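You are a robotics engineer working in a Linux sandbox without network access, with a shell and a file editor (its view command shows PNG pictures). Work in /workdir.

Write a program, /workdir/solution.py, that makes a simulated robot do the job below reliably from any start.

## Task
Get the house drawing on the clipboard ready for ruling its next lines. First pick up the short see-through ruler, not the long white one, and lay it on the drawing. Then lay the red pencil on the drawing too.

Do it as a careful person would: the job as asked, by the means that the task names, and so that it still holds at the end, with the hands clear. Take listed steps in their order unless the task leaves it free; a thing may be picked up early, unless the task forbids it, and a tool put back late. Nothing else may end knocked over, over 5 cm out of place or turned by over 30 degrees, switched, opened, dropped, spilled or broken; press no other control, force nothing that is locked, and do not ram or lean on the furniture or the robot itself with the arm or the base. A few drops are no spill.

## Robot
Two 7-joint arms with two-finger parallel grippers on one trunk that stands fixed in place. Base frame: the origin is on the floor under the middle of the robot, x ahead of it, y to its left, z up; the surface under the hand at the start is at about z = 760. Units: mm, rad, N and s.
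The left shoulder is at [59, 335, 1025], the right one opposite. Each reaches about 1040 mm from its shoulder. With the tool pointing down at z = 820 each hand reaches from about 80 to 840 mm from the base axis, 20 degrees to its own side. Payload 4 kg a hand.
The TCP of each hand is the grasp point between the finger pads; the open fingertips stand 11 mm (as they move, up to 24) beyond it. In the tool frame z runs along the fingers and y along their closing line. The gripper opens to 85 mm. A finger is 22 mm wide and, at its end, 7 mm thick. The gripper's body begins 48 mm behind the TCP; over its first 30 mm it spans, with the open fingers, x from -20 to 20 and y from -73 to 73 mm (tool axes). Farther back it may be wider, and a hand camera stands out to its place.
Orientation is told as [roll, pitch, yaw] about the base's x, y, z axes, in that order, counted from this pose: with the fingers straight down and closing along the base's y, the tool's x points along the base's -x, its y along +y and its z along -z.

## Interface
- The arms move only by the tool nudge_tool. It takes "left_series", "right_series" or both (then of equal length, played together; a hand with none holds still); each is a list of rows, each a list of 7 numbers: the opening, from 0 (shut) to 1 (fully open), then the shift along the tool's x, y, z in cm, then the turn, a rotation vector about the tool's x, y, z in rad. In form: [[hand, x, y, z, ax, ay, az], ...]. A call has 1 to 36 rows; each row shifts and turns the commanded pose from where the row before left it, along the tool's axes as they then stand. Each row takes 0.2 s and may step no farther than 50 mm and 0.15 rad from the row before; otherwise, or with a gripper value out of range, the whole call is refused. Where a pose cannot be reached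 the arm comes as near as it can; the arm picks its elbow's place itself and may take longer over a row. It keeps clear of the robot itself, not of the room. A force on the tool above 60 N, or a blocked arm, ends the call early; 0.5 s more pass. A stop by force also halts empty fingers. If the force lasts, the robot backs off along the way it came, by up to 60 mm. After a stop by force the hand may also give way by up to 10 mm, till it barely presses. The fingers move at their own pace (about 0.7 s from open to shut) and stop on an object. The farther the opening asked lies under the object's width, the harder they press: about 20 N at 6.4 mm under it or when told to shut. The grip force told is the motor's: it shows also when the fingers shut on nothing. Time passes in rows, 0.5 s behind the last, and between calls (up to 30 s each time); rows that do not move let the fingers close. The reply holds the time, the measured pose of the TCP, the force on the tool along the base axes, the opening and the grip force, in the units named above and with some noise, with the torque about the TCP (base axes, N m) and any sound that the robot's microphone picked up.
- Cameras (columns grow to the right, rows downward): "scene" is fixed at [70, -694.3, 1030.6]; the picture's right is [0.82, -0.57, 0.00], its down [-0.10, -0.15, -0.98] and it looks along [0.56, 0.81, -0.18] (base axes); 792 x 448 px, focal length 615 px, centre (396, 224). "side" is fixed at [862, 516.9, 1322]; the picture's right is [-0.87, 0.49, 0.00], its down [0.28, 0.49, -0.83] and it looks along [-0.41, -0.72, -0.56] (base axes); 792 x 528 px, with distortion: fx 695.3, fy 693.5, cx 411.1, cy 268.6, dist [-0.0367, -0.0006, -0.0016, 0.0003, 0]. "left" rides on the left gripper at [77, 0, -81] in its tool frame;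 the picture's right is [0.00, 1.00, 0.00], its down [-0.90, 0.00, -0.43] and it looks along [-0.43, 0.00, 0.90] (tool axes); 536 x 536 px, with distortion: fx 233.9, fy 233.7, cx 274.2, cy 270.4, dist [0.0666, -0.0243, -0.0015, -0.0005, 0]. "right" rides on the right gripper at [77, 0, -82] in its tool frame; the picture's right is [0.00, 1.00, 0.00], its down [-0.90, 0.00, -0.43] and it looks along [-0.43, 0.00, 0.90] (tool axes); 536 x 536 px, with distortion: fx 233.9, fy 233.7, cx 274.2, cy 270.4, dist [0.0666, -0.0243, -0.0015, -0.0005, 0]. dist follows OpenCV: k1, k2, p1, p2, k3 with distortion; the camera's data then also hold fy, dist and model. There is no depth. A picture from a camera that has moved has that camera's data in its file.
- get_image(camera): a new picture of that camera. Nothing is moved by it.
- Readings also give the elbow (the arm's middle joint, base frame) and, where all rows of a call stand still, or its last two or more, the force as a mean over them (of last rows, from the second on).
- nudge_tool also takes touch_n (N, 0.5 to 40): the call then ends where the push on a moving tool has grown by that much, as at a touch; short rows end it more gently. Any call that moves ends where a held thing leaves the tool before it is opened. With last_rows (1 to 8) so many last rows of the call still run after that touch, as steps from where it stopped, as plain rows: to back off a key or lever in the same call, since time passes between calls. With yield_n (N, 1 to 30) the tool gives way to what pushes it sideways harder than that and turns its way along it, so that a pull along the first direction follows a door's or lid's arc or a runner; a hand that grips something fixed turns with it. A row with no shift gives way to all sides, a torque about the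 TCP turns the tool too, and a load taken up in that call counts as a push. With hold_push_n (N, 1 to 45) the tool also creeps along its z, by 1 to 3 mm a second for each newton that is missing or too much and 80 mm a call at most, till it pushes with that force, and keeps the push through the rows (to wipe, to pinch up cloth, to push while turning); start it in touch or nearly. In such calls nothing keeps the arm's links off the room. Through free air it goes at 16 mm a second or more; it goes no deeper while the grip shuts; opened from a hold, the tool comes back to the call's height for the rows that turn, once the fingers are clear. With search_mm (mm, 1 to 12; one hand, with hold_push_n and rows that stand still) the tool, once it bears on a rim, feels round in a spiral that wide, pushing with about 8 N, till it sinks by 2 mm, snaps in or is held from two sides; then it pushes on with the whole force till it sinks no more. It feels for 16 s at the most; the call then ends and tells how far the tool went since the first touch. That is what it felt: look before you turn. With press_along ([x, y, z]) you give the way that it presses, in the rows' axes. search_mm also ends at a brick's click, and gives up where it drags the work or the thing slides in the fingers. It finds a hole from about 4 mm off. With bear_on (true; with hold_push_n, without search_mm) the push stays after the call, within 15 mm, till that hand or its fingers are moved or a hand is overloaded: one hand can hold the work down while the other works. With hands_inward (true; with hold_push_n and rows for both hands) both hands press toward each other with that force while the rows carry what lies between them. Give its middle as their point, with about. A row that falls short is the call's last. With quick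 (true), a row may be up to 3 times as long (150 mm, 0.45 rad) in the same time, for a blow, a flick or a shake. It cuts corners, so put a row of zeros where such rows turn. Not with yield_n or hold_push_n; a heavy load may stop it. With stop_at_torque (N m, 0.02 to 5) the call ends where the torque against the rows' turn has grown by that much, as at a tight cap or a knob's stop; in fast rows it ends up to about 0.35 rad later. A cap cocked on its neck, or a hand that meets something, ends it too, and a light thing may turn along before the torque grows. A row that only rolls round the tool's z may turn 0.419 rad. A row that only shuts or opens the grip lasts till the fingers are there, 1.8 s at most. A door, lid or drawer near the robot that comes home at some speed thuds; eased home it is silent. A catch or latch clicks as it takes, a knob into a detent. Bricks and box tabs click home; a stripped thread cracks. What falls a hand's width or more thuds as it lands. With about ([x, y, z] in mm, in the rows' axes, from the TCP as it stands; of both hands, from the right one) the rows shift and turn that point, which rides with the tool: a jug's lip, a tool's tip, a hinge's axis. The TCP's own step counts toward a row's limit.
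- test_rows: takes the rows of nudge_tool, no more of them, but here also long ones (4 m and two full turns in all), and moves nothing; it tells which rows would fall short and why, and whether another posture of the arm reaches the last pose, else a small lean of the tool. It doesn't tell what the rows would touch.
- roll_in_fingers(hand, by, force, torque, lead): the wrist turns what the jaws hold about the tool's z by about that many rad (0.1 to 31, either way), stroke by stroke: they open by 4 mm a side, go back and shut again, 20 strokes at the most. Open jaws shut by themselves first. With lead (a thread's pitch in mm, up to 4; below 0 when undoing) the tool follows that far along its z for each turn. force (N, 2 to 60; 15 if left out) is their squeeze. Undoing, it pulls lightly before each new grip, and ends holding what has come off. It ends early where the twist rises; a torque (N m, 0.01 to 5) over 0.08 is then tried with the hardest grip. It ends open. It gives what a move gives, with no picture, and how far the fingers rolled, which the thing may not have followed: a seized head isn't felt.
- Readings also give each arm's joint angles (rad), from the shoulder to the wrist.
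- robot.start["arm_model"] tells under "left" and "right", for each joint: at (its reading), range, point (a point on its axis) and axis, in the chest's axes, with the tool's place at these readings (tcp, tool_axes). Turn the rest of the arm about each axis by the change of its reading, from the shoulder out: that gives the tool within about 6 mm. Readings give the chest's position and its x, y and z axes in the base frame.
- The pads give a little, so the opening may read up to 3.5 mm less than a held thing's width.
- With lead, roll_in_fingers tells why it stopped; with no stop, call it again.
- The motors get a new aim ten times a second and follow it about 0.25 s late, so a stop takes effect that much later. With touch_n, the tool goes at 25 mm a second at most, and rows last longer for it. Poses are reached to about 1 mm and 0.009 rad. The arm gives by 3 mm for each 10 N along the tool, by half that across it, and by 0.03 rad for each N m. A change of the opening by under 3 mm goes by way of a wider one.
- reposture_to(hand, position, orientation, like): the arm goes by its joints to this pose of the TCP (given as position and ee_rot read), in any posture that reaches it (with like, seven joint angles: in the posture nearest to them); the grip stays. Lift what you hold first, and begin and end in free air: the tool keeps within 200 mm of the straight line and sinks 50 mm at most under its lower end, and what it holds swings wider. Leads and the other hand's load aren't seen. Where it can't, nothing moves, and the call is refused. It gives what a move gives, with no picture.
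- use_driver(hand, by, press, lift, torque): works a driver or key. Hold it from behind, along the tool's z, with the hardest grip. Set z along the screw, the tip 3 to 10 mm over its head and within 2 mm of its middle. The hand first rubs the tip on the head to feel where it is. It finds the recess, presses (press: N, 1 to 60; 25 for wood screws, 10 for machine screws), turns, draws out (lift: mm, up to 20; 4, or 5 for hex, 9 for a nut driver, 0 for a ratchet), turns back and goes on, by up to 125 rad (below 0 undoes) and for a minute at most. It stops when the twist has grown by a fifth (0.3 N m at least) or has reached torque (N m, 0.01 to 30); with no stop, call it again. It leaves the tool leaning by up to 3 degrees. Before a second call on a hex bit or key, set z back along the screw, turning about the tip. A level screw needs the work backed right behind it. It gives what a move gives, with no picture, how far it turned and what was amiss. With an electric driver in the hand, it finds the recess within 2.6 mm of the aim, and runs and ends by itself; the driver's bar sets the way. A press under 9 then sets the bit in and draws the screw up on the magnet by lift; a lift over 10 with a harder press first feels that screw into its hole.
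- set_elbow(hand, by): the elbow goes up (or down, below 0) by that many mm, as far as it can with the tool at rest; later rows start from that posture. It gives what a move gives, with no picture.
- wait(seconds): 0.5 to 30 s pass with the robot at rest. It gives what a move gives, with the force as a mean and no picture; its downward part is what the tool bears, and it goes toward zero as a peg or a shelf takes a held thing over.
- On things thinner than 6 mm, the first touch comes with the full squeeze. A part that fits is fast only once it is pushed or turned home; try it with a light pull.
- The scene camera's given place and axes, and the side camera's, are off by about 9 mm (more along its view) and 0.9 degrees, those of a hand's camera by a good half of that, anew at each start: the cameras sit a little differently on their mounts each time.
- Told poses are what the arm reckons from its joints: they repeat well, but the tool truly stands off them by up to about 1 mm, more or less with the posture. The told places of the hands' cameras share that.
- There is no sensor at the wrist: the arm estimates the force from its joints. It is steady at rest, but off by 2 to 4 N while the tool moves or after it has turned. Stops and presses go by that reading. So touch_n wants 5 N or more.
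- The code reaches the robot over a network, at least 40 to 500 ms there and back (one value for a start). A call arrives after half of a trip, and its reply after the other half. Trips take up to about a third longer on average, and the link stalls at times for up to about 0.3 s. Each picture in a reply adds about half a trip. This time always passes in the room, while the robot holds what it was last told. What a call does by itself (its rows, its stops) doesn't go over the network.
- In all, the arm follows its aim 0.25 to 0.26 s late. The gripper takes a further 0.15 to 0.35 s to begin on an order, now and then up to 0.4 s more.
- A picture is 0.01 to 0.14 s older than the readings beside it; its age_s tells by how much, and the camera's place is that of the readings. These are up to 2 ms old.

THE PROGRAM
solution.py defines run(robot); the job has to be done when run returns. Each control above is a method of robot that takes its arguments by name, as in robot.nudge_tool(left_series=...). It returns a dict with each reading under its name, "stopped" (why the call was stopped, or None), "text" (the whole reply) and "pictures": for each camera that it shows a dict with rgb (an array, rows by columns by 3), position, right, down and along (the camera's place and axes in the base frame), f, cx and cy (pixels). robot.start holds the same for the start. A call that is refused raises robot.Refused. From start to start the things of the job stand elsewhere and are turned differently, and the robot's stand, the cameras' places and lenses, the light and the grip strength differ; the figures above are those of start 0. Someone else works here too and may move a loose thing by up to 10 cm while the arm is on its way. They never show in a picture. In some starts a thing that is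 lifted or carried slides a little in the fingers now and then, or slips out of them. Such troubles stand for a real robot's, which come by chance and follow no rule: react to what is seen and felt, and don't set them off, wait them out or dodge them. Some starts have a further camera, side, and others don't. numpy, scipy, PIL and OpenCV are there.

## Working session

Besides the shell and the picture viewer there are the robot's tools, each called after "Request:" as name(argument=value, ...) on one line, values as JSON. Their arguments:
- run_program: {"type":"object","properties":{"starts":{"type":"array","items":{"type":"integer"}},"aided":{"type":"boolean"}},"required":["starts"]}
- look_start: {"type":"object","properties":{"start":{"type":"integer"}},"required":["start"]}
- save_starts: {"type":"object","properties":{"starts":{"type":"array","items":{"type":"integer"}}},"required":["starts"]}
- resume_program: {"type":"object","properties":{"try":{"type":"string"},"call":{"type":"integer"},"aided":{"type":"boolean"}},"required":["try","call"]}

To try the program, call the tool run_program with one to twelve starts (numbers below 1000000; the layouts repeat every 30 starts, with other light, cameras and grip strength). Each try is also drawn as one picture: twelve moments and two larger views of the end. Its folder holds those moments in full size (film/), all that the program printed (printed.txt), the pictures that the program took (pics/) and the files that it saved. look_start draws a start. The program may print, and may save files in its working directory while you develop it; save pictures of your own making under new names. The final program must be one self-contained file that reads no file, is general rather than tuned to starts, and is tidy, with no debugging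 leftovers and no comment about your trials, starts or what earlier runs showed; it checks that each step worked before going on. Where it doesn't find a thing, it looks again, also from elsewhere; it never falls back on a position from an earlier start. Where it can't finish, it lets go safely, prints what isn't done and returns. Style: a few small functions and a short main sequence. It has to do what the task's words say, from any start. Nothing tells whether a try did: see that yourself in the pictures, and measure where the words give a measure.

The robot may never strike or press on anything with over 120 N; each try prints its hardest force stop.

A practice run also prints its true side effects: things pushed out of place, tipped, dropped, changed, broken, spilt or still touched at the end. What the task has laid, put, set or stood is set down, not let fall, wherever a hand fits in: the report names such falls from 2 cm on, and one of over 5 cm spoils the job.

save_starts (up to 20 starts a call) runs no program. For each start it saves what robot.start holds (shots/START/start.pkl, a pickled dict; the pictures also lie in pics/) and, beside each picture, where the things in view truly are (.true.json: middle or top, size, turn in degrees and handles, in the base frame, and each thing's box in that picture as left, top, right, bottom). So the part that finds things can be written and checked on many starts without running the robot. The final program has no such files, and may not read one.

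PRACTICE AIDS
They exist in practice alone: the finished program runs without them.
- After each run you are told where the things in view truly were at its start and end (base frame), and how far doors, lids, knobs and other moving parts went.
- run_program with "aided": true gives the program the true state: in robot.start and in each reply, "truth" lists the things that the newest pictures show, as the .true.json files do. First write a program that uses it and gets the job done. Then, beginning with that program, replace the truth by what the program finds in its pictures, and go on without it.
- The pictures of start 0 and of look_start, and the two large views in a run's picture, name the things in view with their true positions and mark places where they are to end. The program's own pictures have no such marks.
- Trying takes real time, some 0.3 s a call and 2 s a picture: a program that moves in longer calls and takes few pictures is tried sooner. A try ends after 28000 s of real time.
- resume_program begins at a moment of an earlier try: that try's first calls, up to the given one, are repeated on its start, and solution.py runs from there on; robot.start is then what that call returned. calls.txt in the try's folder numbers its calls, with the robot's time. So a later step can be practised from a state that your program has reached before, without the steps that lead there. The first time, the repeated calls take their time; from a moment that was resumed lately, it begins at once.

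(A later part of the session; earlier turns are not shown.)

Request:
run_program(starts=[110,111,112,113,114,115,116,117,118,119])

```text
start 110: the program ran to its end; ended at 146 s after 67 calls; force stops 0; side effects: none; picture: runs/031_start110/film.png
truly, at the start (base frame, mm): short ruler middle [531.0, 165.0, 761.0], turned 5.0 degrees; house drawing middle [760.0, -50.0, 764.0], its own corners [[655.0, 98.0, 763.0], [655.0, -197.0, 776.0], [865.0, -199.0, 765.0], [865.0, 98.0, 763.0]], 100% lying open; two B pencil middle [509.0, -12.0, 764.0], turned 110.0 degrees; pencil pot middle [807.0, 257.0, 810.0], turned -90.0 degrees; wire clip middle [765.0, 88.0, 766.0], turned to 0.4 degrees (shut -1.0, open 75.0); lamp head middle [700.0, 564.0, 1061.0], turned to 0.0 degrees (shut -25.0, open 20.0); scrap paper sheet middle [785.0, -306.0, 760.0], its own corners [[637.0, -199.0, 760.0], [635.0, -409.0, 760.0], [932.0, -412.0, 760.0], [934.0, -202.0, 760.0]], 100% lying open; clipboard middle [764.0, -27.0, 764.0], turned -90.0 degrees; lamp switch middle [668.0, 557.0, 793.0], turned to 10.0 degrees (shut -10.0, open 10.0); eraser middle [670.0, -490.0, 766.0], turned -20.0 degrees
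truly, at the end (base frame, mm): short ruler middle [762.0, -27.0, 764.0], turned -14.0 degrees; house drawing middle [760.0, -50.0, 764.0], its own corners [[655.0, 98.0, 763.0], [655.0, -197.0, 775.0], [865.0, -199.0, 765.0], [865.0, 98.0, 763.0]], 100% lying open; two B pencil middle [758.0, -76.0, 767.0], turned 164.0 degrees; lamp head middle [700.0, 564.0, 1061.0], turned to 0.0 degrees (shut -25.0, open 20.0); eraser middle [670.0, -490.0, 766.0], turned -20.0 degrees; lamp switch middle [668.0, 557.0, 793.0], turned to 10.0 degrees (shut -10.0, open 10.0); hard pencil middle [700.0, -550.0, 764.0], turned -8.0 degrees; scrap paper sheet middle [785.0, -306.0, 760.0], its own corners [[637.0, -199.0, 760.0], [635.0, -409.0, 760.0], [932.0, -412.0, 760.0], [934.0, -202.0, 760.0]], 100% lying open; drawing lamp middle [700.0, 585.0, 922.0], turned -90.0 degrees; pencil pot middle [807.0, 257.0, 810.0], turned -90.0 degrees
truly, parts that move: wire clip turns from -1 (shut) to 75 (open) degrees: 0.4 at the start, 0.4 to 0.4 on the way, 0.4 at the end; lamp head turns from -25 (shut) to 20 (open) degrees: 0 at the start, 0 to 0 on the way, 0 at the end; lamp switch turns from -10 (shut) to 10 (open) degrees: 10 at the start, 10 to 10 on the way, 10 at the end; ink pad lid turns from 0 (shut) to 172 (open) degrees: 172 at the start, 172 to 172 on the way, 172 at the end
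The short ruler and the red pencil lie on the drawing.

start 111: the program ran to its end; ended at 122 s after 60 calls; force stops 0; side effects: none; picture: runs/031_start111/film.png
truly, at the start (base frame, mm): short ruler middle [411.0, 242.0, 761.0], turned 157.0 degrees; house drawing middle [760.0, 50.0, 764.0], its own corners [[655.0, 198.0, 763.0], [655.0, -97.0, 776.0], [865.0, -99.0, 765.0], [865.0, 198.0, 763.0]], 100% lying open; two B pencil middle [432.0, 3.0, 764.0], turned 157.0 degrees; pencil pot middle [807.0, 357.0, 810.0], turned -90.0 degrees; scrap paper sheet middle [785.0, -206.0, 760.0], its own corners [[637.0, -99.0, 760.0], [635.0, -309.0, 760.0], [932.0, -312.0, 760.0], [934.0, -102.0, 760.0]], 100% lying open; wire clip middle [765.0, 188.0, 766.0], turned to 0.4 degrees (shut -1.0, open 75.0); eraser middle [670.0, -390.0, 766.0], turned -20.0 degrees; clipboard middle [764.0, 73.0, 764.0], turned -90.0 degrees; lamp head middle [700.0, 664.0, 1061.0], turned to 0.0 degrees (shut -25.0, open 20.0); lamp switch middle [668.0, 657.0, 793.0], turned to 10.0 degrees (shut -10.0, open 10.0); hard pencil middle [700.0, -450.0, 764.0], turned -8.0 degrees; soft pencil middle [695.0, -485.0, 764.0], turned 3.0 degrees; drawing lamp middle [700.0, 685.0, 922.0], turned -90.0 degrees
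truly, at the end (base frame, mm): short ruler middle [762.0, 73.0, 764.0], turned 165.0 degrees; house drawing middle [760.0, 50.0, 764.0], its own corners [[655.0, 198.0, 763.0], [655.0, -97.0, 775.0], [865.0, -99.0, 765.0], [865.0, 198.0, 763.0]], 100% lying open; two B pencil middle [757.0, 20.0, 767.0], turned 165.0 degrees; eraser middle [670.0, -390.0, 766.0], turned -20.0 degrees; hard pencil middle [700.0, -450.0, 764.0], turned -8.0 degrees; soft pencil middle [695.0, -485.0, 764.0], turned 3.0 degrees; wire clip middle [765.0, 188.0, 766.0], turned to 0.4 degrees (shut -1.0, open 75.0); pencil pot middle [807.0, 357.0, 810.0], turned -90.0 degrees
truly, parts that move: wire clip turns from -1 (shut) to 75 (open) degrees: 0.4 at the start, 0.4 to 0.4 on the way, 0.4 at the end; lamp head turns from -25 (shut) to 20 (open) degrees: 0 at the start, 0 to 0 on the way, 0 at the end; lamp switch turns from -10 (shut) to 10 (open) degrees: 10 at the start, 10 to 10 on the way, 10 at the end; ink pad lid turns from 0 (shut) to 172 (open) degrees: 172 at the start, 172 to 172 on the way, 172 at the end
The short ruler and the red pencil lie on the drawing.

start 112: the program ran to its end; ended at 130 s after 61 calls; force stops 0; side effects: none; picture: runs/031_start112/film.png
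truly, at the start (base frame, mm): short ruler middle [397.0, 318.0, 761.0], turned 136.0 degrees; house drawing middle [760.0, 0.0, 764.0], its own corners [[655.0, 148.0, 763.0], [655.0, -147.0, 776.0], [865.0, -149.0, 765.0], [865.0, 148.0, 763.0]], 100% lying open; two B pencil middle [519.0, -178.0, 764.0], turned 33.0 degrees; instrument drawer middle [547.0, 0.0, 659.0], slid to 0.0 (shut 0.0, open 320.0); scrap paper sheet middle [785.0, -256.0, 760.0], its own corners [[637.0, -149.0, 760.0], [635.0, -359.0, 760.0], [932.0, -362.0, 760.0], [934.0, -152.0, 760.0]], 100% lying open; clipboard middle [764.0, 23.0, 764.0], turned -90.0 degrees; eraser middle [670.0, -440.0, 766.0], turned -20.0 degrees; pencil pot middle [807.0, 307.0, 810.0], turned -90.0 degrees; wire clip middle [765.0, 138.0, 766.0], turned to 0.4 degrees (shut -1.0, open 75.0); eraser drawer middle [547.0, -407.0, 659.0], slid to 0.0 (shut 0.0, open 320.0); lamp head middle [700.0, 614.0, 1061.0], turned to 0.0 degrees (shut -25.0, open 20.0); hard pencil middle [700.0, -500.0, 764.0], turned -8.0 degrees; lamp switch middle [668.0, 607.0, 793.0], turned to 10.0 degrees (shut -10.0, open 10.0)
truly, at the end (base frame, mm): short ruler middle [760.0, 23.0, 764.0], turned 165.0 degrees; house drawing middle [760.0, 0.0, 764.0], its own corners [[655.0, 148.0, 763.0], [655.0, -147.0, 776.0], [865.0, -149.0, 765.0], [865.0, 148.0, 763.0]], 100% lying open; two B pencil middle [763.0, -38.0, 767.0], turned 0.0 degrees; eraser middle [670.0, -440.0, 766.0], turned -20.0 degrees; eraser drawer middle [547.0, -407.0, 659.0], slid to 0.0 (shut 0.0, open 320.0); hard pencil middle [700.0, -500.0, 764.0], turned -8.0 degrees; lamp head middle [700.0, 614.0, 1061.0], turned to 0.0 degrees (shut -25.0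, open 20.0); soft pencil middle [695.0, -535.0, 764.0], turned 3.0 degrees; lamp switch middle [668.0, 607.0, 793.0], turned to 10.0 degrees (shut -10.0, open 10.0); pencil pot middle [807.0, 307.0, 810.0], turned -90.0 degrees; scrap paper sheet middle [785.0, -256.0, 760.0], its own corners [[637.0, -149.0, 760.0], [635.0, -359.0, 760.0], [932.0, -362.0, 760.0], [934.0, -152.0, 760.0]], 100% lying open
truly, parts that move: instrument drawer slides from 0 (shut) to 320 (open) mm: 0 at the start, 0 to 0 on the way, 0 at the end; wire clip turns from -1 (shut) to 75 (open) degrees: 0.4 at the start, 0.4 to 0.4 on the way, 0.4 at the end; eraser drawer slides from 0 (shut) to 320 (open) mm: 0 at the start, 0 to 0 on the way, 0 at the end; lamp head turns from -25 (shut) to 20 (open) degrees: 0 at the start, 0 to 0 on the way, 0 at the end; lamp switch turns from -10 (shut) to 10 (open) degrees: 10 at the start, 10 to 10 on the way, 10 at the end
The short ruler and the red pencil lie on the drawing.

start 113: the program ran to its end; ended at 203 s after 91 calls; force stops 0; side effects: none; picture: runs/031_start113/film.png
truly, at the start (base frame, mm): short ruler middle [543.0, 286.0, 761.0], turned -92.0 degrees; house drawing middle [810.0, 0.0, 764.0], its own corners [[705.0, 148.0, 763.0], [705.0, -147.0, 776.0], [915.0, -149.0, 765.0], [915.0, 148.0, 763.0]], 100% lying open; two B pencil middle [431.0, -10.0, 764.0], turned -61.0 degrees; pencil drawer middle [597.0, 407.0, 659.0], slid to 0.0 (shut 0.0, open 320.0); pencil pot middle [857.0, 307.0, 810.0], turned -90.0 degrees; wire clip middle [815.0, 138.0, 766.0], turned to 0.4 degrees (shut -1.0, open 75.0); instrument drawer middle [597.0, 0.0, 659.0], slid to 0.0 (shut 0.0, open 320.0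); lamp head middle [750.0, 614.0, 1061.0], turned to 0.0 degrees (shut -25.0, open 20.0); eraser middle [720.0, -440.0, 766.0], turned -20.0 degrees; scrap paper sheet middle [835.0, -256.0, 760.0], its own corners [[687.0, -149.0, 760.0], [685.0, -359.0, 760.0], [982.0, -362.0, 760.0], [984.0, -152.0, 760.0]], 100% lying open; lamp switch middle [718.0, 607.0, 793.0], turned to 10.0 degrees (shut -10.0, open 10.0); clipboard middle [814.0, 23.0, 764.0], turned -90.0 degrees; drawing lamp middle [750.0, 635.0, 922.0], turned -90.0 degrees; hard pencil middle [750.0, -500.0, 764.0], turned -8.0 degrees
truly, at the end (base frame, mm): short ruler middle [811.0, 21.0, 764.0], turned 180.0 degrees; house drawing middle [810.0, 0.0, 764.0], its own corners [[705.0, 148.0, 763.0], [705.0, -147.0, 775.0], [915.0, -149.0, 765.0], [915.0, 148.0, 763.0]], 100% lying open; two B pencil middle [816.0, -29.0, 767.0], turned 0.0 degrees; pencil drawer middle [597.0, 407.0, 659.0], slid to 0.0 (shut 0.0, open 320.0); eraser middle [720.0, -440.0, 766.0], turned -20.0 degrees; hard pencil middle [750.0, -500.0, 764.0], turned -8.0 degrees; lamp head middle [750.0, 614.0, 1061.0], turned to 0.0 degrees (shut -25.0, open 20.0)
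truly, parts that move: pencil drawer slides from 0 (shut) to 320 (open) mm: 0 at the start, 0 to 0 on the way, 0 at the end; wire clip turns from -1 (shut) to 75 (open) degrees: 0.4 at the start, 0.4 to 0.4 on the way, 0.4 at the end; instrument drawer slides from 0 (shut) to 320 (open) mm: 0 at the start, 0 to 0 on the way, 0 at the end; lamp head turns from -25 (shut) to 20 (open) degrees: 0 at the start, 0 to 0 on the way, 0 at the end; lamp switch turns from -10 (shut) to 10 (open) degrees: 10 at the start, 10 to 10 on the way, 10 at the end; ink pad lid turns from 0 (shut) to 172 (open) degrees: 172 at the start, 172 to 172 on the way, 172 at the end
The short ruler slipped out on the way.
The short ruler and the red pencil lie on the drawing.

start 114: the program ran to its end; ended at 195 s after 100 calls; force stops 0; side effects: none; picture: runs/031_start114/film.png
truly, at the start (base frame, mm): short ruler middle [528.0, 58.0, 761.0], turned -84.0 degrees; house drawing middle [760.0, -50.0, 764.0], its own corners [[655.0, 98.0, 763.0], [655.0, -197.0, 776.0], [865.0, -199.0, 765.0], [865.0, 98.0, 763.0]], 100% lying open; two B pencil middle [426.0, -206.0, 764.0], turned 155.0 degrees; pencil pot middle [807.0, 257.0, 810.0], turned -90.0 degrees; wire clip middle [765.0, 88.0, 766.0], turned to 0.4 degrees (shut -1.0, open 75.0); eraser middle [670.0, -490.0, 766.0], turned -20.0 degrees; scrap paper sheet middle [785.0, -306.0, 760.0], its own corners [[637.0, -199.0, 760.0], [635.0, -409.0, 760.0], [932.0, -412.0, 760.0], [934.0, -202.0, 760.0]], 100% lying open; lamp head middle [700.0, 564.0, 1061.0], turned to 0.0 degrees (shut -25.0, open 20.0); instrument drawer middle [547.0, -50.0, 659.0], slid to 0.0 (shut 0.0, open 320.0);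 clipboard middle [764.0, -27.0, 764.0], turned -90.0 degrees; hard pencil middle [700.0, -550.0, 764.0], turned -8.0 degrees
truly, at the end (base frame, mm): short ruler middle [760.0, -27.0, 764.0], turned -180.0 degrees; house drawing middle [760.0, -50.0, 764.0], its own corners [[655.0, 98.0, 763.0], [655.0, -197.0, 775.0], [865.0, -199.0, 765.0], [865.0, 98.0, 763.0]], 100% lying open; two B pencil middle [757.0, -78.0, 767.0], turned 179.0 degrees; lamp head middle [700.0, 564.0, 1061.0], turned to 0.0 degrees (shut -25.0, open 20.0); eraser middle [670.0, -490.0, 766.0], turned -20.0 degrees; lamp switch middle [668.0, 557.0, 793.0], turned to 10.0 degrees (shut -10.0, open 10.0); hard pencil middle [700.0, -550.0, 764.0], turned -8.0 degrees; scrap paper sheet middle [785.0, -306.0, 760.0], its own corners [[637.0, -199.0, 760.0], [635.0, -409.0, 760.0], [932.0, -412.0, 760.0], [934.0, -202.0, 760.0]], 100% lying open; drawing lamp middle [700.0, 585.0, 922.0], turned -90.0 degrees; pencil pot middle [807.0, 257.0, 810.0], turned -90.0 degrees; soft pencil middle [695.0, -585.0, 764.0], turned 3.0 degrees
truly, parts that move: wire clip turns from -1 (shut) to 75 (open) degrees: 0.4 at the start, 0.4 to 0.4 on the way, 0.4 at the end; lamp head turns from -25 (shut) to 20 (open) degrees: 0 at the start, 0 to 0 on the way, 0 at the end; instrument drawer slides from 0 (shut) to 320 (open) mm: 0 at the start, 0 to 0 on the way, 0 at the end; lamp switch turns from -10 (shut) to 10 (open) degrees: 10 at the start, 10 to 10 on the way, 10 at the end; ink pad lid turns from 0 (shut) to 172 (open) degrees: 172 at the start, 172 to 172 on the way, 172 at the end
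The short ruler does not lie right between the fingers.
The red pencil slipped out on the way.
The short ruler and the red pencil lie on the drawing.

start 115: the program ran to its end; ended at 173 s after 76 calls; force stops 0; side effects: none; picture: runs/031_start115/film.png
truly, at the start (base frame, mm): short ruler middle [449.0, 134.0, 761.0], turned -159.0 degrees; house drawing middle [760.0, 0.0, 764.0], its own corners [[655.0, 148.0, 763.0], [655.0, -147.0, 776.0], [865.0, -149.0, 765.0], [865.0, 148.0, 763.0]], 100% lying open; two B pencil middle [506.0, -291.0, 764.0], turned 12.0 degrees; wire clip middle [765.0, 138.0, 766.0], turned to 0.4 degrees (shut -1.0, open 75.0); clipboard middle [764.0, 23.0, 764.0], turned -90.0 degrees; eraser middle [670.0, -440.0, 766.0], turned -20.0 degrees; pencil pot middle [807.0, 307.0, 810.0], turned -90.0 degrees; scrap paper sheet middle [785.0, -256.0, 760.0], its own corners [[637.0, -149.0, 760.0], [635.0, -359.0, 760.0], [932.0, -362.0, 760.0], [934.0, -152.0, 760.0]], 100% lying open; hard pencil middle [700.0, -500.0, 764.0], turned -8.0 degrees; soft pencil middle [695.0, -535.0, 764.0], turned 3.0 degrees
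truly, at the end (base frame, mm): short ruler middle [760.0, 20.0, 764.0], turned 180.0 degrees; house drawing middle [760.0, 0.0, 764.0], its own corners [[655.0, 148.0, 763.0], [655.0, -147.0, 776.0], [865.0, -149.0, 765.0], [865.0, 148.0, 763.0]], 100% lying open; two B pencil middle [763.0, -28.0, 767.0], turned 0.0 degrees; eraser middle [670.0, -440.0, 766.0], turned -20.0 degrees; hard pencil middle [700.0, -500.0, 764.0], turned -8.0 degrees; lamp head middle [700.0, 614.0, 1061.0], turned to 0.0 degrees (shut -25.0, open 20.0); soft pencil middle [695.0, -535.0, 764.0], turned 3.0 degrees; lamp switch middle [668.0, 607.0, 793.0], turned to 10.0 degrees (shut -10.0, open 10.0); pencil pot middle [807.0, 307.0, 810.0], turned -90.0 degrees; scrap paper sheet middle [785.0, -256.0, 760.0], its own corners [[637.0, -149.0, 760.0], [635.0, -359.0, 760.0], [932.0, -362.0, 760.0], [934.0, -152.0, 760.0]], 100% lying open
truly, parts that move: wire clip turns from -1 (shut) to 75 (open) degrees: 0.4 at the start, 0.4 to 0.4 on the way, 0.4 at the end; lamp head turns from -25 (shut) to 20 (open) degrees: 0 at the start, 0 to 0 on the way, 0 at the end; lamp switch turns from -10 (shut) to 10 (open) degrees: 10 at the start, 10 to 10 on the way, 10 at the end
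The short ruler does not lie right between the fingers.
The short ruler and the red pencil lie on the drawing.

start 116: the program ran to its end; ended at 144 s after 61 calls; force stops 0; side effects: none; picture: runs/031_start116/film.png
truly, at the start (base frame, mm): short ruler middle [511.0, 121.0, 761.0], turned -64.0 degrees; house drawing middle [760.0, 0.0, 764.0], its own corners [[655.0, 148.0, 763.0], [655.0, -147.0, 776.0], [865.0, -149.0, 765.0], [865.0, 148.0, 763.0]], 100% lying open; two B pencil middle [388.0, -358.0, 764.0], turned -51.0 degrees; eraser middle [670.0, -440.0, 766.0], turned -20.0 degrees; scrap paper sheet middle [785.0, -256.0, 760.0], its own corners [[637.0, -149.0, 760.0], [635.0, -359.0, 760.0], [932.0, -362.0, 760.0], [934.0, -152.0, 760.0]], 100% lying open; hard pencil middle [700.0, -500.0, 764.0], turned -8.0 degrees; wire clip middle [765.0, 138.0, 766.0], turned to 0.4 degrees (shut -1.0, open 75.0); soft pencil middle [695.0, -535.0, 764.0], turned 3.0 degrees; clipboard middle [764.0, 23.0, 764.0], turned -90.0 degrees; pencil pot middle [807.0, 307.0, 810.0], turned -90.0 degrees; colour pencil middle [900.0, -400.0, 764.0], turned -2.0 degrees; colour pencil middle [890.0, -435.0, 764.0], turned 1.0 degrees
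truly, at the end (base frame, mm): short ruler middle [760.0, 21.0, 764.0], turned 0.0 degrees; house drawing middle [760.0, 0.0, 764.0], its own corners [[655.0, 148.0, 763.0], [655.0, -147.0, 775.0], [865.0, -149.0, 765.0], [865.0, 148.0, 763.0]], 100% lying open; two B pencil middle [764.0, -29.0, 767.0], turned 0.0 degrees; eraser middle [670.0, -440.0, 766.0], turned -20.0 degrees; hard pencil middle [700.0, -500.0, 764.0], turned -8.0 degrees; soft pencil middle [695.0, -535.0, 764.0], turned 3.0 degrees; lamp switch middle [668.0, 607.0, 793.0], turned to 10.0 degrees (shut -10.0, open 10.0); pencil pot middle [807.0, 307.0, 810.0], turned -90.0 degrees; scrap paper sheet middle [785.0, -256.0, 760.0], its own corners [[637.0, -149.0, 760.0], [635.0, -359.0, 760.0], [932.0, -362.0, 760.0], [934.0, -152.0, 760.0]], 100% lying open
truly, parts that move: wire clip turns from -1 (shut) to 75 (open) degrees: 0.4 at the start, 0.4 to 0.4 on the way, 0.4 at the end; lamp switch turns from -10 (shut) to 10 (open) degrees: 10 at the start, 10 to 10 on the way, 10 at the end
The short ruler and the red pencil lie on the drawing.

start 117: the program ran to its end; ended at 134 s after 64 calls; force stops 0; side effects: none; picture: runs/031_start117/film.png
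truly, at the start (base frame, mm): short ruler middle [563.0, 314.0, 761.0], turned -39.0 degrees; house drawing middle [760.0, 0.0, 764.0], its own corners [[655.0, 148.0, 763.0], [655.0, -147.0, 776.0], [865.0, -149.0, 765.0], [865.0, 148.0, 763.0]], 100% lying open; two B pencil middle [418.0, -93.0, 764.0], turned 9.0 degrees; clipboard middle [764.0, 23.0, 764.0], turned -90.0 degrees; scrap paper sheet middle [785.0, -256.0, 760.0], its own corners [[637.0, -149.0, 760.0], [635.0, -359.0, 760.0], [932.0, -362.0, 760.0], [934.0, -152.0, 760.0]], 100% lying open; pencil pot middle [807.0, 307.0, 810.0], turned -90.0 degrees; wire clip middle [765.0, 138.0, 766.0], turned to 0.4 degrees (shut -1.0, open 75.0); lamp head middle [700.0, 614.0, 1061.0], turned to 0.0 degrees (shut -25.0, open 20.0); eraser middle [670.0, -440.0, 766.0], turned -20.0 degrees
truly, at the end (base frame, mm): short ruler middle [762.0, 23.0, 764.0], turned 0.0 degrees; house drawing middle [760.0, 0.0, 764.0], its own corners [[655.0, 148.0, 763.0], [655.0, -147.0, 775.0], [865.0, -149.0, 765.0], [865.0, 148.0, 763.0]], 100% lying open; two B pencil middle [761.0, -26.0, 767.0], turned 0.0 degrees; eraser middle [670.0, -440.0, 766.0], turned -20.0 degrees; hard pencil middle [700.0, -500.0, 764.0], turned -8.0 degrees; lamp head middle [700.0, 614.0, 1061.0], turned to 0.0 degrees (shut -25.0, open 20.0); soft pencil middle [695.0, -535.0, 764.0], turned 3.0 degrees; pencil pot middle [807.0, 307.0, 810.0], turned -90.0 degrees; scrap paper sheet middle [785.0, -256.0, 760.0], its own corners [[637.0, -149.0, 760.0], [635.0, -359.0, 760.0], [932.0, -362.0, 760.0], [934.0, -152.0, 760.0]], 100% lying open
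truly, parts that move: wire clip turns from -1 (shut) to 75 (open) degrees: 0.4 at the start, 0.4 to 0.4 on the way, 0.4 at the end; lamp head turns from -25 (shut) to 20 (open) degrees: 0 at the start, 0 to 0 on the way, 0 at the end; lamp switch turns from -10 (shut) to 10 (open) degrees: 10 at the start, 10 to 10 on the way, 10 at the end; ink pad lid turns from 0 (shut) to 172 (open) degrees: 172 at the start, 172 to 172 on the way, 172 at the end
The short ruler and the red pencil lie on the drawing.

start 118: the program ran to its end; ended at 146 s after 76 calls; force stops 0; side effects: none; picture: runs/031_start118/film.png
truly, at the start (base frame, mm): short ruler middle [357.0, 306.0, 761.0], turned 46.0 degrees; house drawing middle [710.0, 0.0, 764.0], its own corners [[605.0, 148.0, 763.0], [605.0, -147.0, 776.0], [815.0, -149.0, 765.0], [815.0, 148.0, 763.0]], 100% lying open; two B pencil middle [398.0, -4.0, 764.0], turned 121.0 degrees; lamp head middle [650.0, 614.0, 1061.0], turned to 0.0 degrees (shut -25.0, open 20.0); pencil pot middle [757.0, 307.0, 810.0], turned -90.0 degrees; wire clip middle [715.0, 138.0, 766.0], turned to 0.4 degrees (shut -1.0, open 75.0); clipboard middle [714.0, 23.0, 764.0], turned -90.0 degrees
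truly, at the end (base frame, mm): short ruler middle [711.0, 21.0, 764.0], turned 0.0 degrees; house drawing middle [710.0, 0.0, 764.0], its own corners [[605.0, 148.0, 763.0], [605.0, -147.0, 775.0], [815.0, -149.0, 765.0], [815.0, 148.0, 763.0]], 100% lying open; two B pencil middle [708.0, -28.0, 767.0], turned 179.0 degrees; eraser middle [620.0, -440.0, 766.0], turned -20.0 degrees; hard pencil middle [650.0, -500.0, 764.0], turned -8.0 degrees; lamp head middle [650.0, 614.0, 1061.0], turned to 0.0 degrees (shut -25.0, open 20.0); soft pencil middle [645.0, -535.0, 764.0], turned 3.0 degrees; pencil pot middle [757.0, 307.0, 810.0], turned -90.0 degrees; scrap paper sheet middle [735.0, -256.0, 760.0], its own corners [[587.0, -149.0, 760.0], [585.0, -359.0, 760.0], [882.0, -362.0, 760.0], [884.0, -152.0, 760.0]], 100% lying open; lamp switch middle [618.0, 607.0, 793.0], turned to 10.0 degrees (shut -10.0, open 10.0); wire clip middle [715.0, 138.0, 766.0], turned to 0.4 degrees (shut -1.0, open 75.0); drawing lamp middle [650.0, 635.0, 922.0], turned -90.0 degrees
truly, parts that move: lamp head turns from -25 (shut) to 20 (open) degrees: 0 at the start, 0 to 0 on the way, 0 at the end; wire clip turns from -1 (shut) to 75 (open) degrees: 0.4 at the start, 0.4 to 0.4 on the way, 0.4 at the end; lamp switch turns from -10 (shut) to 10 (open) degrees: 10 at the start, 10 to 10 on the way, 10 at the end
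The short ruler does not lie right between the fingers.
The short ruler and the red pencil lie on the drawing.

start 119: the program ran to its end; ended at 133 s after 61 calls; force stops 0; side effects: none; picture: runs/031_start119/film.png
truly, at the start (base frame, mm): short ruler middle [540.0, 262.0, 761.0], turned -174.0 degrees; house drawing middle [760.0, -50.0, 764.0], its own corners [[655.0, 98.0, 763.0], [655.0, -197.0, 776.0], [865.0, -198.0, 765.0], [865.0, 98.0, 763.0]], 100% lying open; two B pencil middle [561.0, -345.0, 764.0], turned -179.0 degrees; pencil pot middle [807.0, 257.0, 810.0], turned -90.0 degrees; wire clip middle [765.0, 88.0, 766.0], turned to 0.4 degrees (shut -1.0, open 75.0); scrap paper sheet middle [785.0, -306.0, 760.0], its own corners [[637.0, -199.0, 760.0], [635.0, -409.0, 760.0], [932.0, -412.0, 760.0], [934.0, -202.0, 760.0]], 100% lying open; lamp head middle [700.0, 564.0, 1061.0], turned to 0.0 degrees (shut -25.0, open 20.0); eraser middle [670.0, -490.0, 766.0], turned -20.0 degrees; clipboard middle [764.0, -27.0, 764.0], turned -90.0 degrees
truly, at the end (base frame, mm): short ruler middle [761.0, -27.0, 764.0], turned 165.0 degrees; house drawing middle [760.0, -50.0, 764.0], its own corners [[655.0, 99.0, 763.0], [655.0, -197.0, 775.0], [865.0, -198.0, 765.0], [865.0, 99.0, 763.0]], 100% lying open; two B pencil middle [757.0, -76.0, 767.0], turned 165.0 degrees; lamp head middle [700.0, 564.0, 1061.0], turned to 0.0 degrees (shut -25.0, open 20.0); eraser middle [670.0, -490.0, 766.0], turned -20.0 degrees; lamp switch middle [668.0, 557.0, 793.0], turned to 10.0 degrees (shut -10.0, open 10.0); hard pencil middle [700.0, -550.0, 764.0], turned -8.0 degrees; scrap paper sheet middle [785.0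, -306.0, 760.0], its own corners [[637.0, -199.0, 760.0], [635.0, -409.0, 760.0], [932.0, -412.0, 760.0], [934.0, -202.0, 760.0]], 100% lying open; drawing lamp middle [700.0, 585.0, 922.0], turned -90.0 degrees; pencil pot middle [807.0, 257.0, 810.0], turned -90.0 degrees; soft pencil middle [695.0, -585.0, 764.0], turned 3.0 degrees
truly, parts that move: wire clip turns from -1 (shut) to 75 (open) degrees: 0.4 at the start, 0.4 to 0.4 on the way, 0.4 at the end; lamp head turns from -25 (shut) to 20 (open) degrees: 0 at the start, 0 to 0 on the way, 0 at the end; lamp switch turns from -10 (shut) to 10 (open) degrees: 10 at the start, 10 to 10 on the way, 10 at the end
The short ruler and the red pencil lie on the drawing.
```

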